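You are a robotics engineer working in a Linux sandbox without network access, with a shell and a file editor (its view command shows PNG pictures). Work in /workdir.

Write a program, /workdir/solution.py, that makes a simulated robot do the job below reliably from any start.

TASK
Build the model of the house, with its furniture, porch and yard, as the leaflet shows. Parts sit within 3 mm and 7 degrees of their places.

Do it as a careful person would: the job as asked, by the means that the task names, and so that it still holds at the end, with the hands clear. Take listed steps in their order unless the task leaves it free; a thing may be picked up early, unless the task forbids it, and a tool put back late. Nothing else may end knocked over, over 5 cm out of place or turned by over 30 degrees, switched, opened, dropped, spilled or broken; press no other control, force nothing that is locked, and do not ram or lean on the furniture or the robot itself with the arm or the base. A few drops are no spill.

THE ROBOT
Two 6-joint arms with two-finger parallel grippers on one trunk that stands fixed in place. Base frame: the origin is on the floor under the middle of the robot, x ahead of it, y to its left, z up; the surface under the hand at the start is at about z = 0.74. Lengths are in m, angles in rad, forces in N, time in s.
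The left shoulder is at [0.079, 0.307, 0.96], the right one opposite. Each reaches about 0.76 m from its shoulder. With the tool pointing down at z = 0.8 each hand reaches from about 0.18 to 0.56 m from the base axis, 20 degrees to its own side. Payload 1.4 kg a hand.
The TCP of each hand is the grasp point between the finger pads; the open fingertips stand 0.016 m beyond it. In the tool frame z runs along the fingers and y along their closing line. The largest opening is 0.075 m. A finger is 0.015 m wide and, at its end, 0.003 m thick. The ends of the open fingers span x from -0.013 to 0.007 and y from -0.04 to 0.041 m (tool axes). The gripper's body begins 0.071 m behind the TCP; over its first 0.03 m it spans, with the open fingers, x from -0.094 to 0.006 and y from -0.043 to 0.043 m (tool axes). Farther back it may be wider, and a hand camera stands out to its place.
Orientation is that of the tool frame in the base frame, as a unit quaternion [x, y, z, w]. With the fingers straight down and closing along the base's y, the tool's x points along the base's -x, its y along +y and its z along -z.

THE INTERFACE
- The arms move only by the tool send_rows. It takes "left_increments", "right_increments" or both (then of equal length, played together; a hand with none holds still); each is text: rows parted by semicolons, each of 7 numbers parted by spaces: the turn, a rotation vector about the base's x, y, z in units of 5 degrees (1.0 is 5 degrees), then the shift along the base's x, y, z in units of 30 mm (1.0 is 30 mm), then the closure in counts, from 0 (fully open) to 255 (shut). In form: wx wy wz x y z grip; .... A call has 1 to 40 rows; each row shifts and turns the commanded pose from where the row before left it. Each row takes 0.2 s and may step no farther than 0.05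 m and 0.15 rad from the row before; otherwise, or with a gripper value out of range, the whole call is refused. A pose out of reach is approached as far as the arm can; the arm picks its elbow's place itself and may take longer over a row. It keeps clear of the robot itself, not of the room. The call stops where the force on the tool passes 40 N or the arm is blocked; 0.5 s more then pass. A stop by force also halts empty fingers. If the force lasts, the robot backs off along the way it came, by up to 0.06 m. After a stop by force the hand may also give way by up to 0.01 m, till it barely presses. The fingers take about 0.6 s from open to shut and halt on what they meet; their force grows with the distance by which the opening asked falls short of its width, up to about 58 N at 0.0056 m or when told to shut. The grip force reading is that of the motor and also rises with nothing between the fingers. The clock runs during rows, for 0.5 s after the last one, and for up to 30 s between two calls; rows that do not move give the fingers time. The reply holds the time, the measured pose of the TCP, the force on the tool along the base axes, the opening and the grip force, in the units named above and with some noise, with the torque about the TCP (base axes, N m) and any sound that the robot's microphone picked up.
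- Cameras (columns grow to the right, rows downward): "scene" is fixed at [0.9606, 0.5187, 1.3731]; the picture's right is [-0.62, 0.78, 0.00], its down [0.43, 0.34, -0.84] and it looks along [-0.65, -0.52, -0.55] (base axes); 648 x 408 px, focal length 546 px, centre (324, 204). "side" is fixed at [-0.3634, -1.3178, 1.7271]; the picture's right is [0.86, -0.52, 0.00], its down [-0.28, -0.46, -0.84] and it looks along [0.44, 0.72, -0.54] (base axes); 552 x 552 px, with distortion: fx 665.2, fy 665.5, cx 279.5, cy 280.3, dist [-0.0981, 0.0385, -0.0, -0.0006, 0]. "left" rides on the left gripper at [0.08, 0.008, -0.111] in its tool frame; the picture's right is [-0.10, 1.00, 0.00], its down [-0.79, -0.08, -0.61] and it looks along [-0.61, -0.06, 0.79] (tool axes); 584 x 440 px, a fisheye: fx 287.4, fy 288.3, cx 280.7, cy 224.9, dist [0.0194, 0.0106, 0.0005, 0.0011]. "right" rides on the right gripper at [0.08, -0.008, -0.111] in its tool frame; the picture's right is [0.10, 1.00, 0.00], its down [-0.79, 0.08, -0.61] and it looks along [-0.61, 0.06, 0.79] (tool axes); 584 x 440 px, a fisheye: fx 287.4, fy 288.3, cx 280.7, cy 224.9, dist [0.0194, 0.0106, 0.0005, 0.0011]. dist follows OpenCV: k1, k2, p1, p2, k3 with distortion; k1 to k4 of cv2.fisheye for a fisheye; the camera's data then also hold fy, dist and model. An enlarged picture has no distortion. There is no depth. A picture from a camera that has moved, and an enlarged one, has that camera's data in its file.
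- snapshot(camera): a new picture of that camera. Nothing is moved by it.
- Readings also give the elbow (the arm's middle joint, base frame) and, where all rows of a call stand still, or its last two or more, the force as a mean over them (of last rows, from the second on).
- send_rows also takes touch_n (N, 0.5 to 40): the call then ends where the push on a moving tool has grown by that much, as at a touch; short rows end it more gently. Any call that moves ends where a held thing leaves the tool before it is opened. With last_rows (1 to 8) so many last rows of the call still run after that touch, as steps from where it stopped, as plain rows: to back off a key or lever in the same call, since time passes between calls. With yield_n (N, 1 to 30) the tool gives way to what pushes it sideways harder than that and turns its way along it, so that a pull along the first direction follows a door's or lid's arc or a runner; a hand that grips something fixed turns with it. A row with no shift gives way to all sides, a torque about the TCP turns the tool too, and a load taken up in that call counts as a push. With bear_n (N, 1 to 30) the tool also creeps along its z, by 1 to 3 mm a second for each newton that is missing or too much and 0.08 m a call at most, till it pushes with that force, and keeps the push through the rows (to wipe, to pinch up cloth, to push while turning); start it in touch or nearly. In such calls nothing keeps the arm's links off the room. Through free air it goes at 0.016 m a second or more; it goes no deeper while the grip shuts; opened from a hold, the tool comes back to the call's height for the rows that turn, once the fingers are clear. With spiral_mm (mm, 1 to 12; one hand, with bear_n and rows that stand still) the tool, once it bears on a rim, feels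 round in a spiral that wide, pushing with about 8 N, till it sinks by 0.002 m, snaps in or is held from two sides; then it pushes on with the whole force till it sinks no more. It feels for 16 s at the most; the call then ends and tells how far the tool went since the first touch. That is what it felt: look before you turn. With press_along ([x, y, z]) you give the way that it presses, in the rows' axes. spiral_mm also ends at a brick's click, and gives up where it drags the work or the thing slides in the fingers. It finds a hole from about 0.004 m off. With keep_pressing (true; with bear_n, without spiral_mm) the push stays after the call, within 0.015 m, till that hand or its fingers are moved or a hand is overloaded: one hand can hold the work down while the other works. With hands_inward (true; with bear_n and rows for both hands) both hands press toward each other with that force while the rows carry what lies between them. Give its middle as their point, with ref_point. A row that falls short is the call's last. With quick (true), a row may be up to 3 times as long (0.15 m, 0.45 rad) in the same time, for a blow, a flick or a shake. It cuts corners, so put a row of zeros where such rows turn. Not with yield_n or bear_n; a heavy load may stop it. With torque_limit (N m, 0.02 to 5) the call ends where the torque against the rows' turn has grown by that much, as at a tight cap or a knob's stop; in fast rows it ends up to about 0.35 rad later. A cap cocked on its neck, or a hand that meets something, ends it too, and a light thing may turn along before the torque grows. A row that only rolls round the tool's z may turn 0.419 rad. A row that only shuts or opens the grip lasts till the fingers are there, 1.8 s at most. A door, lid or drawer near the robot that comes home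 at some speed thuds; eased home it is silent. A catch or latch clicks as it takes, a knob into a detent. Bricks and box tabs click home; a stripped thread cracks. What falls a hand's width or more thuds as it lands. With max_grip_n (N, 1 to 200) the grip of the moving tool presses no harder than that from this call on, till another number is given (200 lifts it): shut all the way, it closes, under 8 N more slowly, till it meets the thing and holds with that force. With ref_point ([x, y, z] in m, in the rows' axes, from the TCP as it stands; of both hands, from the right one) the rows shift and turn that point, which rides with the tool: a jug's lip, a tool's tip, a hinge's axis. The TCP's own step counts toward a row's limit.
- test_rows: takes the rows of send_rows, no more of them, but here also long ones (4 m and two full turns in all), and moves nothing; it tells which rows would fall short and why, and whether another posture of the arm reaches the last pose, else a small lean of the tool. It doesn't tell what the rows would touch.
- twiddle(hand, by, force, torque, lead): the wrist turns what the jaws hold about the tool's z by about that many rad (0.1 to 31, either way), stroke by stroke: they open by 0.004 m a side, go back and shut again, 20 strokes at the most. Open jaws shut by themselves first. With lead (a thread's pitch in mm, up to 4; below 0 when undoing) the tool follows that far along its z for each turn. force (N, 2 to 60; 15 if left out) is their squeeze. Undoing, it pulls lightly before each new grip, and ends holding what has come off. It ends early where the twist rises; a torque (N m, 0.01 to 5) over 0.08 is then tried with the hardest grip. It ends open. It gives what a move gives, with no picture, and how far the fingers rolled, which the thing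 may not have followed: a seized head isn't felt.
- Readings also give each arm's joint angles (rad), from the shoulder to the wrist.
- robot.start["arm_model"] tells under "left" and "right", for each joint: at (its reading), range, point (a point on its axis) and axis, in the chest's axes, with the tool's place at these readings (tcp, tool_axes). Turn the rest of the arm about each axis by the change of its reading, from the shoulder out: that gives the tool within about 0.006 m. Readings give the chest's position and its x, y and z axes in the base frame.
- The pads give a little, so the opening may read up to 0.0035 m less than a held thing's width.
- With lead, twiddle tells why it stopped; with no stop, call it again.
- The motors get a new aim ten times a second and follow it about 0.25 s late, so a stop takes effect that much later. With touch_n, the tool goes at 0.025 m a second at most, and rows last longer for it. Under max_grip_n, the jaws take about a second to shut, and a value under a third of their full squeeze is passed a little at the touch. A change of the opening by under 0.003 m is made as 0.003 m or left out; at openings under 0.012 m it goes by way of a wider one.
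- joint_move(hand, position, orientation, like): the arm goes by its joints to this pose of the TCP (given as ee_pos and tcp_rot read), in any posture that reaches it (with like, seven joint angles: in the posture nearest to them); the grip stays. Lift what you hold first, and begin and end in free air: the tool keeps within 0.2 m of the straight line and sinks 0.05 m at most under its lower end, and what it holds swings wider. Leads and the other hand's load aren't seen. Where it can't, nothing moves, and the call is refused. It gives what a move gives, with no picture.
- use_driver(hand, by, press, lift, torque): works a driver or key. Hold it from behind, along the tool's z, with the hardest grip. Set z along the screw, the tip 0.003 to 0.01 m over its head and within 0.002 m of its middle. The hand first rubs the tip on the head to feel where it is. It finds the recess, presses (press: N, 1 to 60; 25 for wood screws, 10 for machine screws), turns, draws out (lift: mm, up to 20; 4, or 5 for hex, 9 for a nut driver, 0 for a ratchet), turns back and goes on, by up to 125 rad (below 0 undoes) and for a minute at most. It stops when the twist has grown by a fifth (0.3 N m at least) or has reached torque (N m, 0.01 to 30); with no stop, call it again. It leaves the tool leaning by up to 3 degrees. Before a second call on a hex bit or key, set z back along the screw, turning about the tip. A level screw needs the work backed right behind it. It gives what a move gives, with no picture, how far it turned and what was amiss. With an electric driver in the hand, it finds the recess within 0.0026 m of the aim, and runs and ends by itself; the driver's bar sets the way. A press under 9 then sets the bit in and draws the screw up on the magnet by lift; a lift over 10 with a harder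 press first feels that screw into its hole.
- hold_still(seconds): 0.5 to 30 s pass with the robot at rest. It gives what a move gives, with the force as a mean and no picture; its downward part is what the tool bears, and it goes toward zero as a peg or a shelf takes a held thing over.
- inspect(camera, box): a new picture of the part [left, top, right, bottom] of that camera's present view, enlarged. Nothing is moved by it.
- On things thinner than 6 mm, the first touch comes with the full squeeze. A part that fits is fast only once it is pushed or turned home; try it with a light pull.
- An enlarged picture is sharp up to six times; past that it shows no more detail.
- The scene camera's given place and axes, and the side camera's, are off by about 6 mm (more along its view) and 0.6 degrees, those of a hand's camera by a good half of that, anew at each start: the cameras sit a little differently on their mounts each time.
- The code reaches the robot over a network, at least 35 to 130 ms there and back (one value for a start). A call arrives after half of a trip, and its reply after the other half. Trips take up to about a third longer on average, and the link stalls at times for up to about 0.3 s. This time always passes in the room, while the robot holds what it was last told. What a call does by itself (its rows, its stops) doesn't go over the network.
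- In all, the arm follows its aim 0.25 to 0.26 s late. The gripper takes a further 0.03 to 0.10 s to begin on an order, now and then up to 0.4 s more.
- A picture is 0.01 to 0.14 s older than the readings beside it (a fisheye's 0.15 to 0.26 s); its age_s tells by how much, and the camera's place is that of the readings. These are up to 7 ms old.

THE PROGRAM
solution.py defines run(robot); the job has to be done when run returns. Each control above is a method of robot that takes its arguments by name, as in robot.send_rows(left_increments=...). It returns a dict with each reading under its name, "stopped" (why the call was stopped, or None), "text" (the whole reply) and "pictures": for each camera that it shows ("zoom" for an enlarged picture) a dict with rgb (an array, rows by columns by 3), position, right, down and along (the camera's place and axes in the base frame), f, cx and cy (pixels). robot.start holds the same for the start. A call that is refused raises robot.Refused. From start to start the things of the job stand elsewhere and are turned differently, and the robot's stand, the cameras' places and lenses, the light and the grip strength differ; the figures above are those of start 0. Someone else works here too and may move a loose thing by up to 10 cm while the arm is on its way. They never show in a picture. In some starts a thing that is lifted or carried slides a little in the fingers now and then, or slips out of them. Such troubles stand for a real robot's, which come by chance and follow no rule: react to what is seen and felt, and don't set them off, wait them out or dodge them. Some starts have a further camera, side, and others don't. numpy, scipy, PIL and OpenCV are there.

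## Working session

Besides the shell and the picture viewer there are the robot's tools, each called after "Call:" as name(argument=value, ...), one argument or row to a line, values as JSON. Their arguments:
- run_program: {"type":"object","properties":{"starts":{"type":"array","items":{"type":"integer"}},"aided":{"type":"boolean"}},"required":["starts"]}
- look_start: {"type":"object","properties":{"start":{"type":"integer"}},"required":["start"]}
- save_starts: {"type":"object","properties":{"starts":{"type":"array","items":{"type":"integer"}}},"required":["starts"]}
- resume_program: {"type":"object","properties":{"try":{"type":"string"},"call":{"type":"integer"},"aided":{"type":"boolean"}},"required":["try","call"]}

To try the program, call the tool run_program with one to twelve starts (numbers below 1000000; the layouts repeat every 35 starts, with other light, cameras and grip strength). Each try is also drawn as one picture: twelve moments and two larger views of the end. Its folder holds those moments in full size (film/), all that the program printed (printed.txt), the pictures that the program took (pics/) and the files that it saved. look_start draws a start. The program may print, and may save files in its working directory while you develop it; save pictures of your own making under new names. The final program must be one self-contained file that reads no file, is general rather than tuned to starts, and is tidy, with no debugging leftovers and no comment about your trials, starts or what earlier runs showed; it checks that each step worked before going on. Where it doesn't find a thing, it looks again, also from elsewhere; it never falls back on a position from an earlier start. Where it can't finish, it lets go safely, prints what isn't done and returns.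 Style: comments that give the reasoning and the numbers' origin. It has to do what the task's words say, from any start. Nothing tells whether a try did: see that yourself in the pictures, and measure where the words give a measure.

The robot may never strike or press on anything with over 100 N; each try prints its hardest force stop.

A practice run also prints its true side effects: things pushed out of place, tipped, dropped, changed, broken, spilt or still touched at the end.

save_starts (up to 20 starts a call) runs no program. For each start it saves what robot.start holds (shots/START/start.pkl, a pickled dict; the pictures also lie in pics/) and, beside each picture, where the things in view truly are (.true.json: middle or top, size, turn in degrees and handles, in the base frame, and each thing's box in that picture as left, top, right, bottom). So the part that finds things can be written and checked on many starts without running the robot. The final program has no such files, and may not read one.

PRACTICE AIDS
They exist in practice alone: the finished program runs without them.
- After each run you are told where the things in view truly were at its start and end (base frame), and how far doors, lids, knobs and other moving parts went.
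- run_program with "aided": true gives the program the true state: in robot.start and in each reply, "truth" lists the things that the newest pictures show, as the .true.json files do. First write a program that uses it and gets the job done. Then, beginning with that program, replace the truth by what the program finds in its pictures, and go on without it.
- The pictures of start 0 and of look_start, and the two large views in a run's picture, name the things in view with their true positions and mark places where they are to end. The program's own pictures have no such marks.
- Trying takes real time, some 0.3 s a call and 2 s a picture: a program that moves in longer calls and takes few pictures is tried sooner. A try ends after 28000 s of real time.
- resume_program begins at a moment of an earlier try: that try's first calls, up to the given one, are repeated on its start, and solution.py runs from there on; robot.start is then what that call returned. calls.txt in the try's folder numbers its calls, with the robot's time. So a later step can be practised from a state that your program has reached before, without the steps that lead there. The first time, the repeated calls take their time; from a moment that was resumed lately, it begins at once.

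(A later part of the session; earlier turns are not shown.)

```bash
cd /workdir/dev; cat g_eyes.py
```

```text
# ----------------------------------------------------------------------------------------------
# The scene: what is known of the room, and the looking that keeps it up to date. Its frame is
# the robot's, except that it is tied to the lawn base, to which the arms are calibrated.
# ----------------------------------------------------------------------------------------------

TOP = Body(Shape([box(3000, 3000, (700, TABLE_TOP / MM))]), np.eye(4))
MAT_TOP, LAWN_TOP = TABLE_TOP + MAT * MM, TABLE_TOP + (MAT + LAWN) * MM
# Until the kit has been looked over, the hands keep above all of it and short of the leaflet.
UNSEEN_KIT = Body(Shape([box(3000, 3000, (700, 865))]), np.eye(4))
UNSEEN_LEAFLET = Body(Shape([box((530, 900), 3000, (700, 1100))]), np.eye(4))
WORKSPACE = np.array([(0.16, -0.62), (0.7, 0.56)])  # the part of the table that the hands can reach
# How far things may be off when a picture is fitted: what lies flat, what is seated, what is loose.
FLAT, SEATED, LOOSE = spread((0.02, 0.02, 0.1), (0.3, 0.3, 0.05)), spread(0.3, 0.3), spread(1.5, 1.5)


def level(T, z):
    return at(T[0, 3] / MM, T[1, 3] / MM, z / MM, np.arctan2(T[1, 0], T[0, 0]) / DEG)


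class Scene:
    def __init__(self, robot):
        self.robot, self.lenses = robot, robot.start['pictures']
        self.arms = left, right = Arm(robot, 'left'), Arm(robot, 'right')
        left.other, right.other = right, left
        self.forget()

    def forget(self):
        """All parts exist from the start, though it isn't known where."""
        for arm in self.arms:
            arm.forget()
        self.tray, self.base = Part(TRAY), Part(BASE)
        self.parts, self.seats = [self.base] + [Part(kind) for kind, _, _ in STEPS], []
        for kind, under, T in STEPS:
            self.seats.append(Seat(kind, T, next(part for part in self.parts if part.kind is under), GATES.get(kind),
                                   next((seat for seat in self.seats if seat.kind is under), None)))
        self.doubts, self.leaflet, self.unseen = {}, UNSEEN_LEAFLET, [UNSEEN_KIT]

    @property
    def things(self):
        """All whose place is known. What sits on a lost part has gone with it."""
        return [thing for thing in (TOP, self.tray, *self.parts) if not any(body.lost for body in thing.lineage())]

    @property
    def missing(self):
        return sorted((part for part in self.parts if part.lost), key=lambda part: -part.shape.radius)

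    @property
    def doubtful(self):
        """The things that didn't show where they should, or may have been pushed."""
        return [thing for thing in self.things if thing in self.doubts]

    def riders(self, part):
        """The part and all that sits on it."""
        return [rider for rider in self.parts if part in rider.lineage() and (rider is part or not rider.lost)]

    def whole(self, part):
        """The part and all that sits on it as one kind, to be searched for."""
        pieces = [(inv(part.T) @ rider.T, rider.shape) for rider in self.riders(part) if rider is not part]
        if not pieces:
            return part.kind
        solids = [Solid(apply(T, solid.corners) / MM, solid.colour) for T, shape in pieces for solid in shape.solids]
        lines = [np.r_[apply(T, line[:2]), line[2:] @ T[:3, :3].T]
                 for T, shape in [(np.eye(4), part.shape), *pieces] for line in shape.edges[shape.painted]]
        return Kind(part.kind.name, Shape(part.shape.solids + solids, lines, part.shape.patches), 1, [])

    def sitter(self, seat):
        return next((part for part in self.things if part.parent is seat.parent and part.kind is seat.kind and seat.holds(part)), None)

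    def place(self, part, T):
        """Take note of where a part stands: in a seat, or loose."""
        if part is self.base and not self.tray.lost:
            T = self.tray.T @ level(inv(self.tray.T) @ T, LAWN * MM)
        part.attach(None, T)
        part.attach(next((seat.parent for seat in self.seats if seat.kind is part.kind and seat.parent in self.things and seat.holds(part)), None))
        part.lost = False
        for rider in self.riders(part):
            self.doubts.pop(rider, None)

    def obstacles(self, *but):
        bodies = [thing for thing in self.things if thing not in but] + [self.leaflet, *self.unseen]
        if self.base.placed and (self.base.lost or self.base in self.doubts):
            # The house may stand anywhere within 10 cm of where it stood.
            top = max(rider.corners[:, 2].max() for rider in self.riders(self.base))
            bodies.append(Body(Shape([box(460, 400, (700, top / MM))]), level(self.base.T, 0)))
        return bodies

    def own_bodies(self):
        """The robot as it stands at this moment."""
        return TRUNK + [Body(body.shape, body.local, body.parent) for arm in self.arms for body in (*arm.links, arm.hand)]

    def go(self, arm, goal):
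        """Go to these joint angles through free air."""
        for q in route(arm, goal, self.obstacles(arm.load) + arm.other.bodies()):
            arm.trail.append(arm.q)
            arm.follow([q])

    def park(self, arm):
        if not arm.parked:
            self.go(arm, PARKED)

    def travel(self, arm, goal):
        """As go, but the other arm makes way if it has to."""
        ahead = np.linspace(arm.q, goal, 12)[1:]
        if not arm.other.load and arm.clearance(ahead, WIDEST, arm.other.bodies(), arm.cargo).min() < MARGIN:
            self.park(arm.other)
        self.go(arm, goal)

    def face(self, arms, target, eyes, subject=None, others=(), bearing=CLEAR_VIEW):
        """Turn the camera of one of these arms to target, from another side than these eyes. That arm, or None.

        subject is a body that should show well. others are in the way besides the things.
        """
        choices = []
        for arm in arms:
            obstacles = self.obstacles(arm.load) + list(others) + (arm.other.bodies() if arm.other.load else [])
            q = viewpoints(arm, target, (0.24, 0.3, 0.37), obstacles, bearing)
            if len(q):
                cameras = arm.cameras(q)
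                sight = unit(target - cameras[:, :3, 3])
                novelty = np.min([np.full(len(q), 1.2)] + [angle(sight, unit(target - eye[:3, 3])) + 0.3 * angle(cameras[:, :3, 0], eye[:3, 0])
                                                           for eye in eyes], 0)
                # From 35 degrees off the vertical, tops and sides show about equally well.
                worth = (novelty - (angle(sight, -Z) - 35 * DEG) ** 2 - 0.1 * length((q - arm.q) * LEVERS)
                         - length(target - cameras[:, :3, 3]) - 2 * bool(arm.load))
                # The robot's platform must not stand between, nor close beside the line of sight.
                lines = target - sight[:, None] * np.linspace(0.03, 0.24, 8)[:, None]
                worth -= 3 * (gaps(lines, 0, TRUNK).min(1) < 0.015)
                best = np.argsort(-worth)
                best = best[np.unique(np.round(cameras[best, :3, 3] / 0.03), axis=0, return_index=True)[1]]
                choices += [(worth[i], arm, q[i], cameras[i, :3, 3]) for i in best]
        choices = sorted(choices, key=lambda choice: -choice[0])[:60]
        if subject:
            # What the last view tells least is how far along it, across the table, a thing is.
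            blind = unit((target - eyes[-1][:3, 3]) * (1, 1, 0.2)) if eyes else Z
            screens = [thing for thing in self.things if getattr(thing, 'kind', None) is not subject.kind or not subject.near(thing)]
            screens += TRUNK + [body for body in others if not isinstance(body, Keepout)]
            choices.sort(key=lambda choice: -0.5 * choice[0] - np.log(1 + telling(choice[3], subject, screens, blind)))
        for _, arm, q, _ in choices[:3]:
            try:
                self.travel(arm, q)
                return arm
            except NoWay:
                continue
        return None

    def pictures(self, arms, points=None, border=0.03):
        """New views from these hands, enlarged to the points and a border round them if that shows more."""
        replies = []
        for arm in arms:
            arm.update()
            frame = None if points is None else View(self.lenses[arm.name], arm.camera).frame(points, border)
            replies.append(self.robot.inspect(camera=arm.name, box=frame) if frame else self.robot.snapshot(camera=arm.name))
        return [View(*reply['pictures'].values(), arm.camera, self.own_bodies()) for arm, reply in zip(arms, replies)]

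    def refit(self, views, part, doubt):
        """Fit a part that may be this far off to views whose cameras are known. Its support."""
        things = self.things
        for view in views:
            view.claim([thing for thing in things[1:] if thing is not part], things)
        return best_fit([(view, part) for view in views], things, part, doubt) if views else UNTOLD

    def measure(self, views, subject=None, doubt=None, keep=(), reach=3 * MM):
        """Fit the hands' cameras, a subject and all else that shows to new views. Says whether the subject showed.

        The arms learn from it. Bystanders may give a little, but only those in keep stay so; if they
        don't show where they should, they are noted as doubtful.
        """
        arms, things = [arm for arm in self.arms if any(view.camera is arm.camera for view in views)], self.things
        bystanders = [thing for thing in things[1:] if thing is not subject and self.doubts.keys().isdisjoint(thing.lineage())]
        priors = {thing: (thing.local, FLAT if thing in (self.tray, self.base) else SEATED if thing.seated else LOOSE) for thing in bystanders}
        priors |= {arm.camera: arm.calibration.predict()[:2] for arm in arms}
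        pairs = list(itertools.product(views, bystanders))
        for view in views:
            view.claim([], [])
        # First the cameras, so that it is known which edges are the bystanders'.
        matches, covariances = fit(pairs, things, priors, reach)
        if subject:
            priors[subject] = subject.local, doubt
            self.refit(views, subject, doubt)
            matches, covariances = fit([(m.view, m.body) for m in matches] + [(view, subject) for view in views], things, priors, 1.5 * MM)
        shown = not subject or support(matches, subject) > SHOWN
        self.doubts |= {thing: support(matches, thing) for thing in bystanders if thing is not self.tray and support(matches, thing) < thing.alarm}
        sound = shown and not (self.base in bystanders and self.base in self.doubts)
        for body, (local, _) in priors.items():
            if not (shown if body is subject else sound) or (body in bystanders and body not in (self.tray, self.base, *keep)):
                body.local = local
        for arm in arms if sound else ():
            arm.calibration.learn(arm.camera.local, covariances[arm.camera])
        return shown

    def look_over(self, places, views, part=None):
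        """Add a view of each of these places to views; enlarged, if it is for the sake of a part."""
        for place in places:
            arm = self.face(self.arms, place, [view.camera.T for view in views[-3:]], part)
            if arm:
                views += self.pictures([arm], part.corners if part else None, 0.06)
                self.measure(views[-1:], reach=6 * MM)
        return views

    # ---- The first look round ----

    def search_base(self, view, seeds=None):
        """The base's score and pose as one view has it, with the camera up to some degrees off."""
        search = Search([view], [TOP])
        if seeds is None:
            seeds = search.seeds(BASE, BASE.rests[:1], grid(BASE.shape, (0.2, -0.3), (0.6, 0.2)) + Z * MAT * MM)
        return search.best(BASE.shape, seeds, six((2, 2, 3), 8), 8 * MM)

    def set_base(self, rough, overview):
        """The fixed camera knows its place better than a raw hand does: if it agrees, it sets the frame."""
        score, T = self.search_base(overview)
        agrees = score > FOUND and np.all(np.abs(difference(T, rough)) < six(12, 70))
        self.place(self.base, level(T if agrees else rough, LAWN_TOP))

    def sees_base(self, views, reach):
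        """Measure while the base is all that is known, and so fixes the frame. Says whether it showed."""
        T, self.base.alarm = self.base.T, SHOWN
        self.measure(views, reach=reach)
        self.base.local, self.base.alarm = T, GONE
        return self.doubts.pop(self.base, None) is None

    def calibrate(self, arm, overview):
        """Views of the base from all round, until five have taught the arm where it truly is."""
        eyes, good = [], []
        while len(good) < 5:
            known = not self.base.lost
            if len(eyes) > 11 or not self.face([arm], self.base.middle if known else np.array([0.37, -0.06, LAWN_TOP]), eyes):
                raise Trouble(f'the {arm.name} hand cannot see the lawn base')
            view, = self.pictures([arm])
            camera, doubt, _ = arm.calibration.predict()
            eyes.append(camera)
            score, T = self.search_base(view, camera @ inv(scattered(camera, 2 * doubt, 2500)) @ self.base.T if good else None)
            if score > FOUND:
                if not known:
                    self.set_base(T, overview)
                view.camera.local = self.base.T @ inv(T) @ camera
                if self.sees_base([view], 2.5 * MM):
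                    good.append(view)
        return good

    def measure_fingers(self, arm):
        """The camera's mount is off by up to a centimetre; its own fingers, narrow and wide, tell how."""
        given, eyes, results = arm.hand.local, [], []
        doubt = spread(0.4, (3, 3, 6))
        # The dark fingers show best against the lawn.
        while len(eyes) < 4 and self.face([arm], self.base.middle, eyes, bearing=BEHIND_FINGERS):
            eyes.append(arm.camera.T)
            camera, hand, pairs = Body(None, np.eye(4)), Body(None, given), []
            for opening in (0.014, WIDEST):
                arm.open(opening)
                fingers = Shape(finger_solids(arm.opening / MM, 7))
                view, = self.pictures([arm], apply(arm.hand.T, fingers.corners[fingers.corners[:, 2] > -0.03]), 0.015)
                view.camera, view.blockers = camera, [Body(RAIL, np.eye(4), hand)]
                pairs.append((view, Body(fingers, np.eye(4), hand)))
            results.append((best_fit(pairs, [], hand, doubt), hand.local))
            if results[-1][0] > 0.9 * PLAIN:
                break
        arm.hand.local = max(results + [(1.1 * GONE, given)], key=lambda result: result[0])[1]

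    def find_tray(self, views):
        """The mat lies lengthwise before the robot, under the base."""
        search = Search(views, self.things)
        seeds = pose(p=self.base.T[:3, 3] - Z * LAWN * MM) @ lattice(np.arange(-90, 91, 9), np.arange(-120, 121, 9), np.arange(-15, 16, 1.5))
        scatter = six((0.01, 0.01, 0.8), (5, 5, 0.1))
        _, T = search.best(LOADED_TRAY, seeds, scatter, 6 * MM)
        # Its many parallel edges leave false fits a few millimetres beside the true one.
        beside = T @ at((0, 5, -5, 0, 0), (0, 0, 0, 5, -5))
        score, T = search.polish(LOADED_TRAY, beside, np.diag(scatter ** 2), 3 * MM)
        if score < FOUND / 2:
            raise Trouble('the mat is not to be seen')
        self.tray.local, self.tray.shape, self.tray.lost = T, LOADED_TRAY, False
        self.leaflet = Body(leaflet_shape(110), at(205, 0, -MAT), self.tray)

    def find_leaflet(self, views):
        """If it can't be made out, the hands go on keeping off all the room where it might stand."""
        seeds = self.leaflet.T @ lattice(np.arange(-15, 50, 10), np.arange(-150, 151, 10), np.arange(-10, 11, 2)) @ SHEET_LEAN
        score, T = Search(views, self.things).best(SHEET, seeds, six((0.01, 0.5, 1), (6, 6, 1)), 7 * MM)
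        if score > FOUND:
            self.leaflet = Body(leaflet_shape(10), level(T, TABLE_TOP))

    def tour(self, views):
        """Views of both ends of the mat and of the table beyond them."""
        for side in (-1, 1):
            places = np.array([(-60, 250, 30), (110, 250, 30), (-60, 400, 0), (90, 400, 0), (200, 400, 0)]) * (1, side, 1) * MM
            self.look_over(apply(self.tray.T, places), views)
        return views

    def check_holders(self, views):
        """Tell which of the missing parts stand in the holders."""
        missing, search = self.missing, Search(views, self.things)
        worth = np.zeros((len(SLOTS), len(missing)))
        for row, (kinds, local) in zip(worth, SLOTS):
            for kind in kinds:
                part = Part(kind, local, self.tray)
                # The score knows the colours; the support has every window's edge.
                row[[kind is other.kind for other in missing]] = (search.score(kind.shape, part.T[None], 1.2 * MM)[0] + support(
                    [Matches(view, part, self.things, 1.5 * MM) for view in views], part))
        for i, j in zip(*linear_sum_assignment(-worth)):
            if worth[i, j] > SHOWN + FOUND / 2:
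                self.place(missing[j], self.tray.T @ SLOTS[i][1])

    def survey(self):
        picture = self.robot.snapshot(camera='scene')['pictures']['scene']
        overview, views = View(picture, Body(None, camera_pose(picture)), self.own_bodies()), []
        for arm in self.arms:
            self.park(arm.other)
            views += self.calibrate(arm, overview)
            self.measure_fingers(arm)
        # Both arms have learnt from the same base only if the first still finds it in its place.
        if not (self.face(self.arms[:1], self.base.middle, []) and self.sees_base(self.pictures(self.arms[:1]), 5 * MM)):
            raise Trouble('the lawn base was moved')
        self.find_tray(views)
        self.tour(views)
        # The first views were taken with the arms still poorly known; fit all of them once more, together.
        priors = {view.camera: (view.camera.local, spread(0.3, 2.5)) for view in views} | {self.tray: (self.tray.local, 25 * FLAT)}
        fit(list(itertools.product(views, (self.base, self.tray))), self.things, priors, 3 * MM)
        self.find_leaflet(views)
        self.check_holders(views)
        self.tray.shape = TRAY.shape
        self.find_missing(views, self.missing, WORKSPACE, MAT_TOP + 4 * MM)
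        self.unseen = []

    # ---- Finding parts ----

    def confirm(self, part):
        """Two close looks at where a part is thought to be, to measure it afresh. Says whether it is there."""
        views, before = self.look_over([part.middle] * 2, [], part), part.T
        others = [thing for thing in self.things if part not in thing.lineage()]
        score, T = Search(views, others).near(self.whole(part), before) if views else (0, before)
        there = score > LIKELY
        if part.seated and not part.lost:
            # In the house a part may be hidden or in deep shade. So it stays unless its edges are missing, or show better elsewhere.
            stays, local = self.refit(views, part, 4 * SEATED), part.local
            part.attach(part.parent, T)
            if not there or self.refit(views, part, SEATED) < stays + 0.08:
                part.local, there = local, stays > GONE + 0.04
            T = part.T
        part.lost = not there
        if there:
            if part in self.doubts and length(apply(T, part.shape.corners) - apply(before, part.shape.corners)).max() < 2 * MM:
                part.alarm = min(part.alarm, self.doubts[part] - 0.03)  # a false alarm: this part just shows poorly
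            self.place(part, T)
            part.searches = 0
        return there

    def find_missing(self, views, parts, area, highest=np.inf):
        """Search these views for some missing parts, between two corners of the table and no higher than this.

        Upright comes before lying, and the likeliest places first. Each find is to get a closer look.
        """
        search = Search(views, self.things)
        for rests, some in itertools.product((slice(1), slice(1, None)), (slice(700), slice(700, 3500))):
            guesses = {}
            for part in [part for part in parts if part.lost and (rests.stop or part is not self.base)]:
                kind = self.whole(part)
                places = grid(kind.shape, *area)
                places = places[(search.ground(places) < highest) & (gaps(places + Z * 0.02, 0, [self.leaflet]) > 0)]
                places = search.likely(kind.shape, places)[some]
                score, T = search.find(kind, kind.rests[rests], places) if len(places) else (0, None)
                if score < FOUND or np.any((T[:2, 3] < WORKSPACE[0]) | (T[:2, 3] > WORKSPACE[1])):
                    continue
                if score > SURE and not part.placed:
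                    self.place(part, T)
                    self.doubts[part] = 1
                    search.add(part)
                else:
                    guesses[score] = part, T
            for _, (part, T) in sorted(guesses.items(), reverse=True):
                was = part.parent, part.local
                part.attach(None, T)
                if search.sound(part.shape, T[None])[0] > 0.5 and self.confirm(part):
                    for rider in self.riders(part):
                        search.add(rider)
                else:
                    part.parent, part.local = was

    def seek(self):
        """Look for the missing parts round where they were last, then all over the table."""
        self.unseen = [UNSEEN_KIT]
        try:
            for arm in self.arms:
                self.park(arm)
            for part in self.missing:
                part.searches += 1
                if part.placed and part.lost:
                    middle = np.r_[part.middle[:2], MAT_TOP].clip((*WORKSPACE[0], 0), (*WORKSPACE[1], 1))
                    # Things are moved by up to 10 cm, and bounce about as far.
                    views = self.look_over(middle + np.array([(1, 1, 0), (-1, -1, 0), (1, -1, 0), (-1, 1, 0)]) * 0.04, [])
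                    self.find_missing(views, [part], middle[:2] + np.array([[-0.14], [0.14]]))
            if self.missing:
                views = self.tour(self.look_over(apply(self.tray.T, np.array([(0, -100, 0), (0, 100, 0)] * 2) * MM), []))
                self.find_missing(views, self.missing, WORKSPACE)
        finally:
            self.unseen = []
        for part in self.missing:
            if part.seated:  # it is nowhere else, so it is still in its seat and only shows poorly
                self.place(part, part.T)
                part.alarm = 0

    def inspect(self):
        """Look the house over from all round, and measure all that shows of it afresh."""
        house = self.riders(self.base)[1:]
        views = self.look_over([np.mean([part.middle for part in house], 0)] * 5, [])
        for part in house if self.base not in self.doubts else ():
            local, shown = part.local, self.refit(views, part, spread(1.5, 1))
            if shown > SHOWN + 0.05:
                self.place(part, part.T)
            else:
                part.local = local
            if shown < part.alarm + 0.04 or not part.seated:
                self.doubts[part] = 1
```

```bash
cd /workdir/dev; cat h_build.py
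```

```text
# ----------------------------------------------------------------------------------------------
# Handling: taking a part and putting it down, each watched and checked.
# ----------------------------------------------------------------------------------------------

GRIP = 35           # N
HOVER = 4 * MM      # a part is lined up this far above each gate
PECK = 5.5 * MM     # and then lowered this far past it; on the rim, these soft joints make about 4 N of that
ALIGNED = 1.1 * MM  # the holes leave 1.25 mm a side
CENTRED = 0.7 * MM  # about one small move in three ends this near its aim


def in_hand(part):
    """How a part may sit in the fingers: the pads fix it but for a slide and a turn between them."""
    return spread((0.8, 6, 0.8), (2.5, 0.5, 3), part.local[:3, 3] - Z * Kind.PINCH)


class Placing:
    """An arm, the part that it holds, and the seat and way round that this is to go into."""

    def __init__(self, arm, seat, turn):
        self.arm, self.part, self.seat, self.turn = arm, arm.load, seat, turn
        self.watchers, self.shift = [arm], np.eye(4)

    def tool(self, height):
        """The tool's pose that has the part this high over its seat."""
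        return self.seat.above(height) @ self.shift @ self.turn @ inv(self.part.local)

    def errors(self):
        return self.part.corners - apply(self.seat.T @ self.shift @ self.turn, self.part.shape.corners)

    @property
    def height(self):
        return self.errors()[:, 2].max()

    @property
    def aside(self):
        return np.sqrt(np.mean(length(self.errors()[:, :2]) ** 2))


class Handler(Scene):
    def roomiest(self, arm, tools, openings, obstacles):
        """The first of these openings that leaves the fingers 3 mm of room at the tool poses, or else the last."""
        q = arm.joints(np.array(tools))
        openings = np.minimum(openings, WIDEST)
        return next((opening for opening in openings if arm.clearance(q, opening, obstacles).min() > 3 * MM), openings[-1])

    def retreat(self, arm):
        """Draw the open fingers off what they are round, the way that gets them clearest."""
        start, obstacles = arm.hand.T, self.obstacles() + (arm.other.bodies() if arm.other.load else [])
        along = start[:3, 2]
        shifts = np.array([unit(-along + aside) * distance for distance in (0.045, 0.03, 0.02)
                           for aside in (0, 0.6 * Z, *np.outer((0.5, -0.5, 1.5, -1.5), start[:3, 0]))])
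        q = arm.joints(shifted(start, shifts[:, None] * np.linspace(0.2, 1, 5)[:, None]))
        room = arm.clearance(q.reshape(-1, 6), arm.opening, obstacles).reshape(len(q), -1)
        worth = 3 * room.min(1) + room[:, -1].clip(None, 0.015) + 0.005 * (unit(shifts) @ -along) + slack(q).min(1).clip(None, 0)
        arm.glide(shifted(start, shifts[worth.argmax()]))

    def release(self, arm):
        """Open as wide as there is room, so that the fingers leave without brushing the part."""
        obstacles = [thing for thing in self.obstacles(arm.load) if thing not in (TOP, self.tray, self.base)]
        obstacles += arm.other.bodies() if arm.other.load else []
        arm.load = None
        arm.open(self.roomiest(arm, [arm.hand.T], arm.opening + MM + LEAVE_GAP * np.array([3, 2, 1.5, 1]), obstacles))
        self.retreat(arm)

    def grasp(self, arm, part, grasp, width):
        """Shut the fingers on a part, wherever it stands, or in the other hand."""
        giver, planned = arm.other if arm.other.load is part else None, part.T
        arm.set_opening(width + TAKE_GAP)
        self.travel(arm, arm.joints(backed(planned @ grasp)))
        # It may have been moved while the arm was on its way. One view tells its height and lean
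        # poorly, so those are held to what is known.
        doubt = in_hand(part) if giver else spread((0.5, 0.5, 2), (2, 2, 0.4), planned[:3, 3] - part.middle)
        if not self.measure(self.pictures(self.arms if giver else [arm], part.corners, 0.05), part, doubt, reach=4 * MM):
            part.shunned.append(grasp)
            self.doubts |= {} if giver else {part: 1}
            raise Trouble(f'the {part.kind.name} does not show before the {arm.name} hand')
        if not giver and any(thing.near(part, 0.05) for thing in self.doubtful):
            raise Trouble(f'things are not as they were round the {part.kind.name}')
        goal = part.T @ grasp
        if np.isinf(rate(arm, goal[None, None], width + TAKE_GAP, self.obstacles(part), -0.04)):
            raise NoWay(f'the {part.kind.name} needs another grasp')
        arm.settle(backed(goal), 3 * MM, 1)
        arm.glide(backed(goal, 2 * MM))
        arm.settle(goal, 1.1 * MM)
        arm.shut(GRIP)
        # The pads give, so the opening reads a little short.
        if not -3.5 * MM < arm.opening - width < 2 * MM:
            part.shunned.append(grasp)
            self.doubts |= {} if giver else {part: 1}
            arm.open(max(width + TAKE_GAP, arm.opening + LEAVE_GAP))
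            self.retreat(arm)
            raise Trouble(f'the fingers missed the {part.kind.name}')
        arm.load, part.squared = part, inv(grasp)
        part.attach(arm.hand)
        part.square()

    def take(self, arm, part, grasp, width):
        """Pick a part up, or take it from the other hand."""
        self.grasp(arm, part, grasp, width)
        if arm.other.load is part:
            self.release(arm.other)
        else:
            arm.glide(shifted(arm.hand.T, Z * (part.kind.depth + 12 * MM)))

    def attend(self, placing, heights):
        """Bring the other hand's camera to bear on the seat, out of the way of the arm at these heights."""
        arm, seat = placing.arm, placing.seat
        swept = [body for h in heights for body in arm.bodies(arm.joints(placing.tool(h)), arm.opening + LEAVE_GAP)]
        if self.face([arm.other], seat.middle, [arm.camera.T], seat, swept):
            placing.watchers.append(arm.other)

    def watch(self, placing):
        """Measure the held part against its seat."""
        part, seat = placing.part, placing.seat
        views = self.pictures(placing.watchers, np.vstack([part.corners, seat.corners[seat.shape.corners[:, 2] <= 0]]))
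        part.square()
        if not self.measure(views, part, in_hand(part), [seat.parent]):
            raise Trouble(f'the {part.kind.name} does not show in the {placing.arm.name} hand')
        if not self.doubts.keys().isdisjoint(seat.lineage()):
            raise Trouble(f'the place of the {part.kind.name} has moved')

    def way_in(self, seat, part, gate):
        """The shift that leaves a part the most room at a gate that other parts make, where those have play."""
        neighbours = [thing for thing in self.things if thing.parent is seat.parent and thing is not part]
        if seat.kind is PORCH:
            tops = [apply(inv(seat.T) @ thing.T, Z * COLUMN.shape.high[2]) for thing in neighbours if thing.kind is COLUMN]
            return pose(p=np.mean(tops, 0) * (1, 1, 0))
        shifts = lattice(np.linspace(-1.2, 1.2, 13), np.linspace(-1.2, 1.2, 13), 0)
        low = part.shape.corners[part.shape.corners[:, 2] <= 0]
        room = gaps(apply(seat.above(gate - 5 * MM) @ shifts, part.shape.skin(4 * MM)), 0, neighbours).min(1)
        return shifts[(room - 0.1 * length(shifts[:, :3, 3])).argmax()]

    def thread(self, placing, gate):
        """Get the part through a gate. Each move ends about a millimetre off, so it may take some tries."""
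        arm, inside = placing.arm, gate - PECK / 2
        for _ in range(8):
            self.watch(placing)
            if placing.height < inside:
                return
            far = arm.miss(placing.tool(gate + HOVER)) > 4 * ALIGNED
            arm.settle(placing.tool(gate + HOVER), ALIGNED, 5)
            if not far:
                arm.glide(placing.tool(gate - PECK))
                if placing.height > inside:
                    arm.glide(placing.tool(gate + HOVER))
        raise Trouble(f'the {placing.part.kind.name} did not go in')

    def set_down(self, placing):
        """Centre the part just over its seat, let go, and see how it sits."""
        arm, part, seat = placing.arm, placing.part, placing.seat
        if seat in self.seats:
            # Half of the play of what it is on is made up for.
            placing.shift = pose(p=apply(inv(seat.T), seat.ideal[:3, 3]) * (0.5, 0.5, 0)) @ BIAS.get(seat.kind, np.eye(4))
        for tries in range(9):
            if placing.height < seat.kind.drop and (placing.aside < CENTRED or tries > 5 or seat not in self.seats):
                break
            arm.glide(placing.tool(0.5 * MM - 0.2 * MM * tries), 0.8 if tries else 1)
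        if placing.height > seat.kind.drop + MM:
            raise Trouble(f'the {seat.kind.name} does not go down')
        self.place(part, part.T)
        self.release(arm)
        shown = self.measure(self.pictures(placing.watchers, part.corners), part, spread(2, 1.2), [seat.parent])
        self.place(part, part.T)
        if not shown or not seat.holds(part):
            self.doubts[part] = 1

    def put(self, arm, seat, turn):
        """Bring the held part to a seat and into it, watched by both hands' cameras."""
        placing, part, kind = Placing(arm, seat, turn), arm.load, seat.kind
        # The house may be moved while the arm is on its way, so the part comes in above all of it if it can.
        near = seat.gates[0] + OVERHEAD
        skyline = max(thing.corners[:, 2].max() for thing in self.things if seat.lineage()[-1] in thing.lineage())
        tops = np.linspace(max(near, skyline - seat.T[2, 3] + kind.depth + 10 * MM), near, 5)
        costs = rate(arm, np.array([[placing.tool(top)] for top in tops]), arm.opening, self.obstacles(part), 0.05)
        top = tops[np.r_[np.isfinite(costs[:-1]), True].argmax()]
        self.travel(arm, arm.joints(placing.tool(top)))
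        self.attend(placing, (top, near, 0))
        self.watch(placing)
        if any(thing.near(seat, 0.05) for thing in self.doubtful):
            raise Trouble(f'things are not as they were round the place of the {kind.name}')
        if np.isinf(put_costs(arm, seat, (turn @ inv(part.local))[None], np.array([arm.opening + MM]),
                              self.obstacles(part), -0.04, kind.drop)[0, 0]):
            raise NoWay(f'the {kind.name} sits askew in the fingers')
        arm.settle(placing.tool(top), 3 * MM, 1)
        try:
            for number, gate in enumerate(seat.gates):
                placing.shift = self.way_in(seat, part, gate)
                # Between close neighbours the way down is made in short steps, each put right.
                for height in np.linspace(placing.height, gate + HOVER, 4 if number else 2)[1:]:
                    arm.glide(placing.tool(height))
                    arm.settle(placing.tool(height), 1.5 * ALIGNED, 1)
                    if placing.height > height + 6 * MM:
                        raise Trouble(f'the {kind.name} is caught on its way down')
                if gate:
                    self.thread(placing, gate)
                else:
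                    self.watch(placing)
            self.set_down(placing)
        except Trouble as trouble:
            if arm.load and not isinstance(trouble, Stopped):
                arm.glide(shifted(arm.hand.T, Z * max(near - placing.height, 5 * MM)))
            raise

    def reseat(self, seat, part):
        """Move a part within the play of its seat, without lifting it."""
        part.reseats += 1
        grasps, widths, costs = part.kind.grasps
        costs = np.array([take_costs(arm, part.kind, part.T, grasps, widths, self.obstacles(part)) + costs[:, None] for arm in self.arms])
        if np.isfinite(costs.min()):
            a, i, k = np.unravel_index(costs.argmin(), costs.shape)
            arm, turn = self.arms[a], seat.way_round(part)
            self.grasp(arm, part, part.kind.turns[k] @ grasps[i], widths[i])
            placing = Placing(arm, seat, turn)
            try:
                self.attend(placing, (0,))
                self.watch(placing)
                self.set_down(placing)
            finally:
                if arm.load:
                    self.place(part, part.T)
                    self.release(arm)


# ----------------------------------------------------------------------------------------------
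# Building: one move at a time, each chosen from how things stand now.
# ----------------------------------------------------------------------------------------------

PATIENCE = 16  # troubles in a row, without a step gained, before the job is given up


class Builder(Handler):
    inspected = None  # how many steps were done when the house was last looked over

    @property
    def held(self):
        return next((arm.load for arm in self.arms if arm.load), None)

    @property
    def done(self):
        """The parts of the steps that are done, from the first on."""
        return list(itertools.takewhile(bool, map(self.sitter, self.seats)))

    def spots(self, part, shunned=()):
        """Places to set a part down upright: free holders that fit it, and level room that no seat needs."""
        kind, others = part.kind, self.obstacles(part)
        spots = [Seat(kind, T, self.tray) for kinds, T in SLOTS if kind in kinds]
        spots = [spot for spot in spots if gaps(spot.corners + Z * kind.depth, 0, [o for o in others if o is not self.tray]).min() > 3 * MM]
        tops = [(self.base, 130, 100, 0), (self.tray, 175, 450, 0)]
        tops += [(floor, 66, 46, 11) for floor in self.done if floor.kind is FLOOR and floor is not part]
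        for top, x, y, z in tops if kind.stands else ():
            local = at(RANDOM.uniform(-x, x, 2000), RANDOM.uniform(-y, y, 2000), z, RANDOM.uniform(0, 360, 2000)) @ kind.rests[0]
            local = local[(np.abs(apply(local, kind.shape.corners)[..., :2]) < (x * MM, y * MM)).all((1, 2))][:600]
            skin = apply(top.T @ local, kind.shape.skin(8 * MM))
            holes = [seat for seat in self.seats if seat.parent is top and seat.local[2, 3] < (z + 1) * MM]
            free = ((gaps(skin + Z * 3 * MM, 0, [top]).min(1) > 2.5 * MM) & (gaps(skin, 0, holes).min(1) > 0)
                    & (gaps(skin, 0, [o for o in others if o not in (top, TOP, self.tray)]).min(1) > 6 * MM))
            spots += [Seat(kind, T, top, (0,)) for T in local[free][:60]]
        spots = [spot for spot in spots if not any(spot.near(place, 0.07) for place in shunned)]
        # Both hands reach best straight ahead of the robot.
        return sorted(spots, key=lambda spot: length(spot.middle[:2] - (0.36, 0)) + 0.15 * RANDOM.random())

    def above(self, body, lowest, highest):
        """The parts, other than those of finished steps, that a body would meet between these lifts."""
        swept = [Body(body.shape, shifted(body.T, Z * lift)) for lift in np.linspace(lowest, highest, 5)]
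        return [part for part in self.parts[1:] if part in self.things and part not in (body, self.held, *self.done)
                and gaps(apply(part.T, part.shape.skin(4 * MM)), 0, swept).min() < -2.5 * MM]

    def uppermost(self, part):
        """The part itself if it can be lifted, or else the one that has to come off it first."""
        def foot(body):
            return body.corners[:, 2].min()

        riders = [rider for rider in self.above(part, 6 * MM, 20 * MM) + self.riders(part) if foot(rider) > foot(part)]
        return self.uppermost(max(riders, key=foot)) if riders else part

    def plan(self, part, seat):
        """The next move toward a seat; with less room to spare if there is no other way."""
        for spare in (0.05, 0, -0.03):
            with contextlib.suppress(NoWay):
                return next_move(self.arms, part, seat, lambda: self.spots(part), self.obstacles(part), spare)
        return None

    def plan_aside(self, part, shunned=()):
        """The next move that gets a part out of the way."""
        for spot, spare in itertools.product(self.spots(part, shunned)[:25], (0.05, -0.03)):
            with contextlib.suppress(NoWay):
                return next_move(self.arms, part, spot, None, self.obstacles(part), spare)
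        return None

    def perform(self, part, action, arm, *rest):
        if action == 'take':
            self.take(arm, part, *rest)
        elif action == 'put':
            self.put(arm, *rest)
        else:
            self.travel(arm, rest[0])
            self.take(rest[1], part, *rest[2:])

    def advance(self, seat):
        """One move toward filling a seat: with its part, or with what is in the way of that."""
        loose = [part for part in self.parts[1:] if part in self.things and part not in self.done]
        fitting = [part for part in loose if part.kind is seat.kind]
        fitting.sort(key=lambda part: (part is not self.held, any(self.sitter(other) is part for other in self.seats),
                                       length(part.middle - seat.middle)))
        blockers = [part for part in self.above(seat, 0, seat.gates[0] + OVERHEAD) if part is not fitting[0]]
        for part in [] if blockers else fitting:
            if self.held is part or not self.held and self.uppermost(part) is part:
                move = self.plan(part, seat)
                if move:
                    return self.perform(part, *move)
        wanted = seat, fitting[0]
        neighbours = [part for part in loose if part not in fitting and any(part.near(place, place.shape.radius + 0.03) for place in wanted)]
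        neighbours.sort(key=lambda part: min(length(part.middle - place.middle) for place in wanted))
        for part in [self.held] if self.held else map(self.uppermost, blockers + neighbours):
            move = self.plan_aside(part, [place for place in wanted if place is not part])
            if move:
                return self.perform(part, *move)
        if not self.held:
            self.doubts[fitting[0]] = 1
        raise NoWay(f'no grasp brings the {seat.kind.name} to its place')

    def recover(self, arm):
        """After a stop: see whether the load is still there, and doubt all that the hand may have hit."""
        part, arm.load = arm.load, None
        arm.send([arm.aim], rest=3)
        if part and arm.opening > Arm.EMPTY:
            arm.load = part
        elif part:
            part.attach(None)
            part.lost = True
        tips = arm.hand.T[:3, 3]
        for thing in self.parts:
            if thing in self.things and thing is not self.held and gaps(tips[None], 0, [thing], 0.1)[0] < 0.04:
                self.doubts[thing] = 1

    def step(self):
        """Clear up a doubt, look for what is missing, or make a move. Says whether there is more to do."""
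        done = self.done
        seat = self.seats[len(done)] if len(done) < len(self.seats) else None
        doubtful = [part for part in self.doubtful if part is not self.held]
        # A part that a later step needs may yet turn up; only the present step's can't be done without.
        needed = self.base.lost or seat and all(part not in self.things or part in done for part in self.parts if part.kind is seat.kind)
        untrue = [(place, part) for place, part in zip(self.seats, done) if part.reseats < 3 and not place.true(part)]
        if doubtful:
            self.confirm(max(doubtful, key=lambda part: part.shape.radius))
        elif needed or any(part.searches < 2 for part in self.missing):
            self.seek()
            if self.missing:
                raise Trouble('not found: ' + ', '.join(part.kind.name for part in self.missing))
        elif untrue and not self.held:
            self.reseat(*untrue[0])
        elif self.inspected != len(done) and not self.held and (not seat or seat.kind in (FLOOR, ROOF)):
            # What the floor and the roof cover can't be put right afterwards.
            self.inspected = len(done)
            self.inspect()
        elif seat:
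            self.advance(seat)
        else:
            return False
        return True

    def build(self):
        troubles, best, stopped = 0, 0, None
        for _ in range(30 * len(self.seats)):
            try:
                if stopped:
                    self.recover(stopped)
                    stopped = None
                if not self.step():
                    return
            except Trouble as trouble:
                print(f'Step {len(self.done) + 1}: {trouble}.')
                troubles, stopped = troubles + 1, getattr(trouble, 'arm', None)
            if len(self.done) > best:
                troubles, best = 0, len(self.done)
                for arm in self.arms:
                    arm.wary = 0
            if troubles > PATIENCE:
                return

    def finish(self):
        """Set down what is still held, and take the hands away."""
        for _ in range(3):
            with contextlib.suppress(Trouble):
                move = self.held and self.plan_aside(self.held)
                if move:
                    self.perform(self.held, *move)
        for arm in self.arms:
            with contextlib.suppress(Trouble):
                if arm.load:
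                    # With no place for it, it is lowered till it is just clear of what is under it.
                    drops = np.arange(0, 0.3, 0.004)
                    q = arm.joints(shifted(arm.hand.T, -drops[:, None] * Z))
                    free = (slack(q) > 0) & (arm.clearance(q, arm.opening, self.obstacles(arm.load), arm.cargo) > 0)
                    arm.follow(q[:max(1, free.argmin())], 0.016)
                    self.release(arm)
                self.park(arm)


def run(robot):
    builder = Builder(robot)
    for _ in range(4):
        try:
            builder.survey()
        except Trouble as trouble:
            print(f'Looking round: {trouble}.')
            builder.finish()
            builder.forget()
        else:
            builder.build()
            break
    builder.finish()
    undone = [seat.kind.name for seat in builder.seats if not builder.sitter(seat)]
    print('Not in place: ' + ', '.join(undone) + '.' if undone else 'The house is built.')
```

```bash
cd /workdir/dev; cat z_log.py z_run.py; cat lg pl; cat t2.py; cat ed.py
```

```text
# ======================= dev only =======================
import pickle, time, io, traceback
np.set_printoptions(precision=2, suppress=True, linewidth=200)
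def d6(d): return (d / six(1, 1)).round(1)
def p6(T): return '(%.1f %.1f %.1f yaw %.1f lean %.1f)' % (*(T[:3, 3] / MM), np.degrees(np.arctan2(T[1, 0], T[0, 0])), np.degrees(angle(T[:3, 2], Z)))
def name_of(b): return getattr(getattr(b, 'kind', None), 'name', 'cam' if b.shape is None else 'body').replace(' ', '_')[:9]
SHARED = {n: v for n, v in globals().items() if isinstance(v, (Kind, Body, Shape))}
SHARED |= {n + '.shape': v.shape for n, v in SHARED.items() if isinstance(v, (Kind, Body))}
SHARED |= {'TRUNK%d' % i: b for i, b in enumerate(TRUNK)} | {'LINK%d' % i: b for i, b in enumerate(LINK_SHAPES)} | {'hand%d' % i: hand_shape(i) for i in range(77)}
SHARED_ID = {id(v): n for n, v in SHARED.items()}
class Packer(pickle.Pickler):
    def persistent_id(self, o):
        if isinstance(o, Recorder): return 'ROBOT'
        if isinstance(o, np.ndarray) and o.ndim == 3 and o.size > 100000: return ('pic', PICS[id(o)][0]) if id(o) in PICS else ('drop', 0)
        return SHARED_ID.get(id(o))
    def reducer_override(self, o):
        if type(o) in CLASSES.values(): return (object.__new__, (type(o),), {k: v for k, v in o.__dict__.items() if k not in ('image', 'claims')} | ({'claims': None, 'claimers': []} if isinstance(o, View) else {}))
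        return NotImplemented
class Unpacker(pickle.Unpickler):
    folder, robot = '.', None
    def persistent_load(self, n):
        if n == 'ROBOT': return self.robot
        if isinstance(n, tuple):
            if n[0] != 'pic': return None
            a = cv2.imread('%s/rec/%03d.png' % (self.folder, n[1]))[..., ::-1].copy(); return a
        return SHARED[n]
    def find_class(self, module, name):
        return CLASSES[name] if name in CLASSES else super().find_class(module, name)
CLASSES = {n: v for n, v in globals().items() if isinstance(v, type) and v.__module__ == Body.__module__ and n not in ('Packer', 'Unpacker')}
import sys, types, os
sys.modules['devclasses'] = types.ModuleType('devclasses')
for n, v in CLASSES.items(): v.__module__ = 'devclasses'; setattr(sys.modules['devclasses'], n, v)
PICS = {}
def dump(o, name):
    with open('rec/%s.pkl' % name, 'wb') as f: Packer(f).dump(o)
def load(folder, name, robot=None):
    u = Unpacker(open('%s/rec/%s.pkl' % (folder, name), 'rb')); u.folder, u.robot = folder, robot; return u.load()
class Recorder:
    def __init__(self, robot):
        os.makedirs('rec', exist_ok=True); self.robot, self.start, self.Refused, self.calls, self.moves, self.t = robot, robot.start, robot.Refused, 0, [], 0
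        self.keep(robot.start)
    def keep(self, r):
        self.last = r
        for p in r.get('pictures', {}).values():
            p['rgb'] = np.asarray(p['rgb']); PICS[id(p['rgb'])] = (len(PICS), p['rgb']); cv2.imwrite('rec/%03d.png' % (len(PICS) - 1), p['rgb'][..., ::-1])
    def __getattr__(self, name):
        def call(**k):
            r = getattr(self.robot, name)(**k); self.calls += 1; self.keep(r)
            self.moves.append((name, k, {a: b for a, b in r.items() if a != 'pictures'}))
            extra = [l for l in r['text'].split('\n') if any(w in l.lower() for w in ('sound', 'hear', 'thud', 'click'))]
            if r['stopped'] or extra: both('  !! call', self.calls, r['stopped'], extra)
            return r
        return call
def wrap(owner, name):
    def deco(f):
        old = owner[name] if isinstance(owner, dict) else getattr(owner, name)
        new = lambda *a, **k: f(old, *a, **k)
        owner.__setitem__(name, new) if isinstance(owner, dict) else setattr(owner, name, new)
    return deco
LAST = {}
SHORT = print
LOG = None
def print(*a, **k):
    if LOG: SHORT(*a, file=LOG, flush=True)
    else: SHORT(*a)
def both(*a): SHORT(*a); LOG and print(*a)
@wrap(globals(), 'fit')
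def _(old, pairs, others, priors, reach):
    pairs = list(pairs); bodies = dict.fromkeys(b for v, b in pairs); m, c = old(pairs, others, priors, reach)
    LAST.update(m=m, c=c, d={b: difference(b.local, T) for b, (T, _) in priors.items()}, s={b: support(m, b) for b in bodies}, k={b: sum(x.count for x in m if x.body is b) for b in bodies}); return m, c
def calls(self): return getattr(self.robot, 'calls', 0)
@wrap(Scene, 'measure')
def _(old, self, views, reach, subject=None, *a):
    n = [PICS.get(id(v.rgb), (-1,))[0] for v in views]; t = time.time(); before = set(self.doubtful)
    LAST['n'] = LAST.get('n', 0) + 1
    if LOG: dump((self, (views, reach, subject, *a)), 'm%03d' % LAST['n'])
    ok = old(self, views, reach, subject, *a)
    print('  m%d c%d p%s %s %.1fs' % (LAST['n'], calls(self), n, 'ok' if ok else 'FAILED', time.time() - t), *('%s %.2f/%d' % (name_of(b), s, LAST['k'][b]) for b, s in LAST['s'].items() if b is subject or (b is self.base and s) or (LAST['k'][b] > 60 and s < .48)),
          '|', *('%s%s' % (name_of(b), d6(d)) for b, d in LAST['d'].items() if b is subject or b.shape is None), *(['DOUBT'] + [name_of(b) for b in set(self.doubtful) - before] if set(self.doubtful) - before else []))
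    return ok
@wrap(Scene, 'search_base')
def _(old, self, view, seeds=None):
    s, T = old(self, view, seeds); print('  base search %.2f' % s, p6(T)); return s, T
@wrap(Scene, 'measure_fingers')
def _(old, self, arm):
    before = arm.hand.local; old(self, arm); print('  fingers', arm.name, np.array(list(LAST['s'].values())), d6(difference(inv(arm.hand.local), inv(before))))
@wrap(Scene, 'find_tray')
def _(old, self, views):
    old(self, views); print('  tray', p6(self.tray.T))
@wrap(Scene, 'find_missing')
def _(old, self, *a):
    if LOG: LAST['f'] = LAST.get('f', 0) + 1; dump((self, a), 'find%d' % LAST['f'])
    print(' find_missing', LAST.get('f'), *map(name_of, self.missing)); old(self, *a); print(' still missing', *map(name_of, self.missing))
@wrap(Search, 'find')
def _(old, self, kind, rests, places):
    t = time.time(); s, T = old(self, kind, rests, places); print('  find', kind.name, len(rests), len(places), '%.2f' % s, p6(T), '%.1fs' % (time.time() - t)); return s, T
@wrap(Search, 'near')
def _(old, self, kind, T0):
    t = time.time(); s, T = old(self, kind, T0); print('  near', kind.name, '%.2f' % s, p6(T), d6(difference(T, T0)), '%.1fs' % (time.time() - t)); return s, T
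@wrap(Scene, 'confirm')
def _(old, self, part):
    print(' confirm', name_of(part), p6(part.T)); LAST['confirms'] = LAST.get('confirms', 0) + 1; return old(self, part)
def err(arm, goal): return d6(difference(arm.hand.T @ pose(p=Z * .009), goal @ pose(p=Z * .009)))
@wrap(Arm, 'glide')
def _(old, self, goal, *a):
    d = length(goal[:3, 3] - self.hand.T[:3, 3]) / MM; old(self, goal, *a); print('   %s c%d %.0f' % ('fix' if a else 'glide', calls(self), d), err(self, goal), 'lead', ((self.aim - self.q) * 1e3).round().astype(int), 'F', np.round(self.robot.last[self.name + '_ft_force']).astype(int))
@wrap(Arm, 'send')
def _(old, self, aims, *a, **k):
    old(self, aims, *a, **k); LAST.setdefault('sends', []).append((self.name, np.array(aims), self.q, self.trend, bool(self.load), calls(self)))
@wrap(Arm, 'shut')
def _(old, self, force):
    T = self.hand.T; old(self, force); print('   shut %.1f' % (self.opening / MM), self.robot.last[self.name + '_grip_force'], err(self, T))
@wrap(Scene, 'travel')
def _(old, self, arm, goal):
    n, t = calls(self), time.time(); old(self, arm, goal); print('   travel', arm.name, calls(self) - n, '%.1fs' % (time.time() - t), err(arm, arm.tool(goal)))
@wrap(Handler, 'take')
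def _(old, self, arm, part, grasp, width):
    print(' TAKE c%d' % calls(self), arm.name, name_of(part), p6(part.T), 'width %.1f lean %.0f' % (width / MM, angle((part.T @ grasp)[:3, 2], -Z) / DEG), (apply(grasp, Z * .009) / MM).round()); old(self, arm, part, grasp, width)
@wrap(Handler, 'put')
def _(old, self, arm, seat, turn):
    part = arm.load; print(' PUT c%d' % calls(self), arm.name, name_of(part), 'seat' if seat in self.seats else 'SPOT', p6(seat.T), 'lean %.0f' % (angle((seat.T @ turn @ inv(part.local))[:3, 2], -Z) / DEG)); LAST['seat'] = seat, turn, part
    try: old(self, arm, seat, turn)
    finally: LAST['seat'] = None
    print('  result', d6(difference(inv(seat.T) @ part.T, turn)), 'misfit %.1f %.1f' % tuple(np.divide(seat.misfit(part), (MM, DEG))))
@wrap(Scene, 'measure')
def _(old, self, *a):
    ok = old(self, *a)
    if LAST.get('seat'): seat, turn, part = LAST['seat']; print('     rel', d6(difference(inv(seat.T) @ part.T, turn)))
    return ok
@wrap(Builder, 'step')
def _(old, self):
    if LOG: dump(self, 's%04d' % calls(self))
    print('STEP c%d t%.0f' % (calls(self), time.time() - LAST.get('t0', 0)))
    if LAST.get('until') and LAST['until'](self): return False
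    try: return old(self)
    except Trouble as e: both('TROUBLE c%d step %d' % (calls(self), len(self.done) + 1), e); raise
RESUME = None
UNTIL = 20
real_run = run
def run(robot):
    global LOG
    robot = Recorder(robot); LAST['t0'] = time.time(); LOG = open('log.txt', 'w')
    LAST['until'] = lambda b: UNTIL < 20 and len(b.done) >= UNTIL
    made = []
    init = Scene.__init__; Scene.__init__ = lambda self, r: (init(self, r), made.append(self))[0]
    try:
        if RESUME:
            b = load(RESUME[0], 's%04d' % RESUME[1], robot); robot.calls = RESUME[1]; made.append(b); b.build(); b.finish()
        else:
            real_run(robot)
    except Exception: both(traceback.format_exc())
    b = made[0]
    both('seated', sum(bool(b.sitter(s)) for s in b.seats), 'worst', np.max([np.divide(s.misfit(b.sitter(s)), (MM, DEG)) for s in b.seats if b.sitter(s)] + [(0, 0)], 0).round(1), 'confirms', LAST.get('confirms', 0))
    dump(b, 'end')
    pickle.dump((robot.moves, LAST.get('sends')), open('rec/moves.pkl', 'wb')); both('time %.0f calls %d' % (time.time() - LAST['t0'], robot.calls))
#!/bin/sh
# lg run from to : log between calls
python3 - "$@" <<'E'
import sys,re,glob
f=glob.glob('/workdir/runs/%s*/log.txt'%sys.argv[1])[0]; a,b=int(sys.argv[2]),int(sys.argv[3]); c=0
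for l in open(f):
    m=re.search(r'\bc(\d+)\b',l)
    if m: c=int(m.group(1))
    if a<=c<=b and not l.startswith('Step') and (len(sys.argv)<5 or re.search(sys.argv[4],l)): print(re.sub(r'\[ ','[',re.sub(r'(?<=\S) +',' ',l.rstrip())).replace('. ',' ').replace('.]',']').replace('-0 ','0 ')[:200])
E
#!/usr/bin/env python3
# pl run : one line per take / put
import sys,re,glob
def sq(l): return re.sub(r'\[ ','[',re.sub(r'(?<=\S) +',' ',l.strip())).replace('. ',' ').replace('.]',']').replace('-0 ','0 ')
f=glob.glob('/workdir/runs/%s*/log.txt'%sys.argv[1])[0]; a,b=(int(sys.argv[2]),int(sys.argv[3])) if len(sys.argv)>2 else (0,99999); line=''; c=0; rel=[]
def flush():
    global line,rel
    if line and a<=c0<=b: print(line,*rel[-3:])
    line='';rel=[]
c0=0
for l in open(f):
    l=sq(l); m=re.search(r'\bc(\d+)\b',l)
    if m: c=int(m[1])
    if l.startswith(('TAKE','PUT')): flush(); c0=c; w=l.split(); line=' '.join([w[0][0]+w[1][1:],w[2][0],w[3]]+(['SPOT'] if 'SPOT' in l else [])+['L'+re.findall(r'lean (\d+)',l)[-1]])
    elif l.startswith('shut'): line+=' '+l
    elif l.startswith('rel'): rel.append(l[4:])
    elif l.startswith('TROUBLE'): flush(); a<=c<=b and print('  !',l[8:])
    elif l.startswith('confirm'): flush(); c0=c; line='  '+' '.join(l.split()[:2])
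    elif l.startswith('near') and line.startswith('  confirm'): line+=' '+re.search(r'\d\.\d\d',l)[0]+' '+l[l.index('['):l.index(']')+1]
    elif l.startswith('STEP'): flush()
flush()
exec(open('n.py').read())
# draw the views of some measurements with the things as then believed
F=glob.glob('/workdir/runs/%s*'%sys.argv[1])[0]; ims=[]; sc_=float(os.environ.get('S',.7))
for n in sys.argv[2:]:
    sc,a=load(F,'m%03d'%int(n))
    if os.environ.get('FIT'): sc.measure(*a)
    for v in a[0]: ims.append(label(draw(v,[] if os.environ.get('RAW') else sc.things[1:],sc.things,scale=sc_,sp=7),n))
show(ims,int(os.environ.get('C',3)))
def sub(f,a,b,n=1):
    s=open(f).read(); assert s.count(a)>=1,(f,a); assert n==0 or s.count(a)==1,(f,a,s.count(a)); open(f,'w').write(s.replace(a,b))
def between(f,a,b,new):
    s=open(f).read(); i=s.index(a); j=s.index(b,i+1) if b else len(s); open(f,'w').write(s[:i]+new+s[j:])
```

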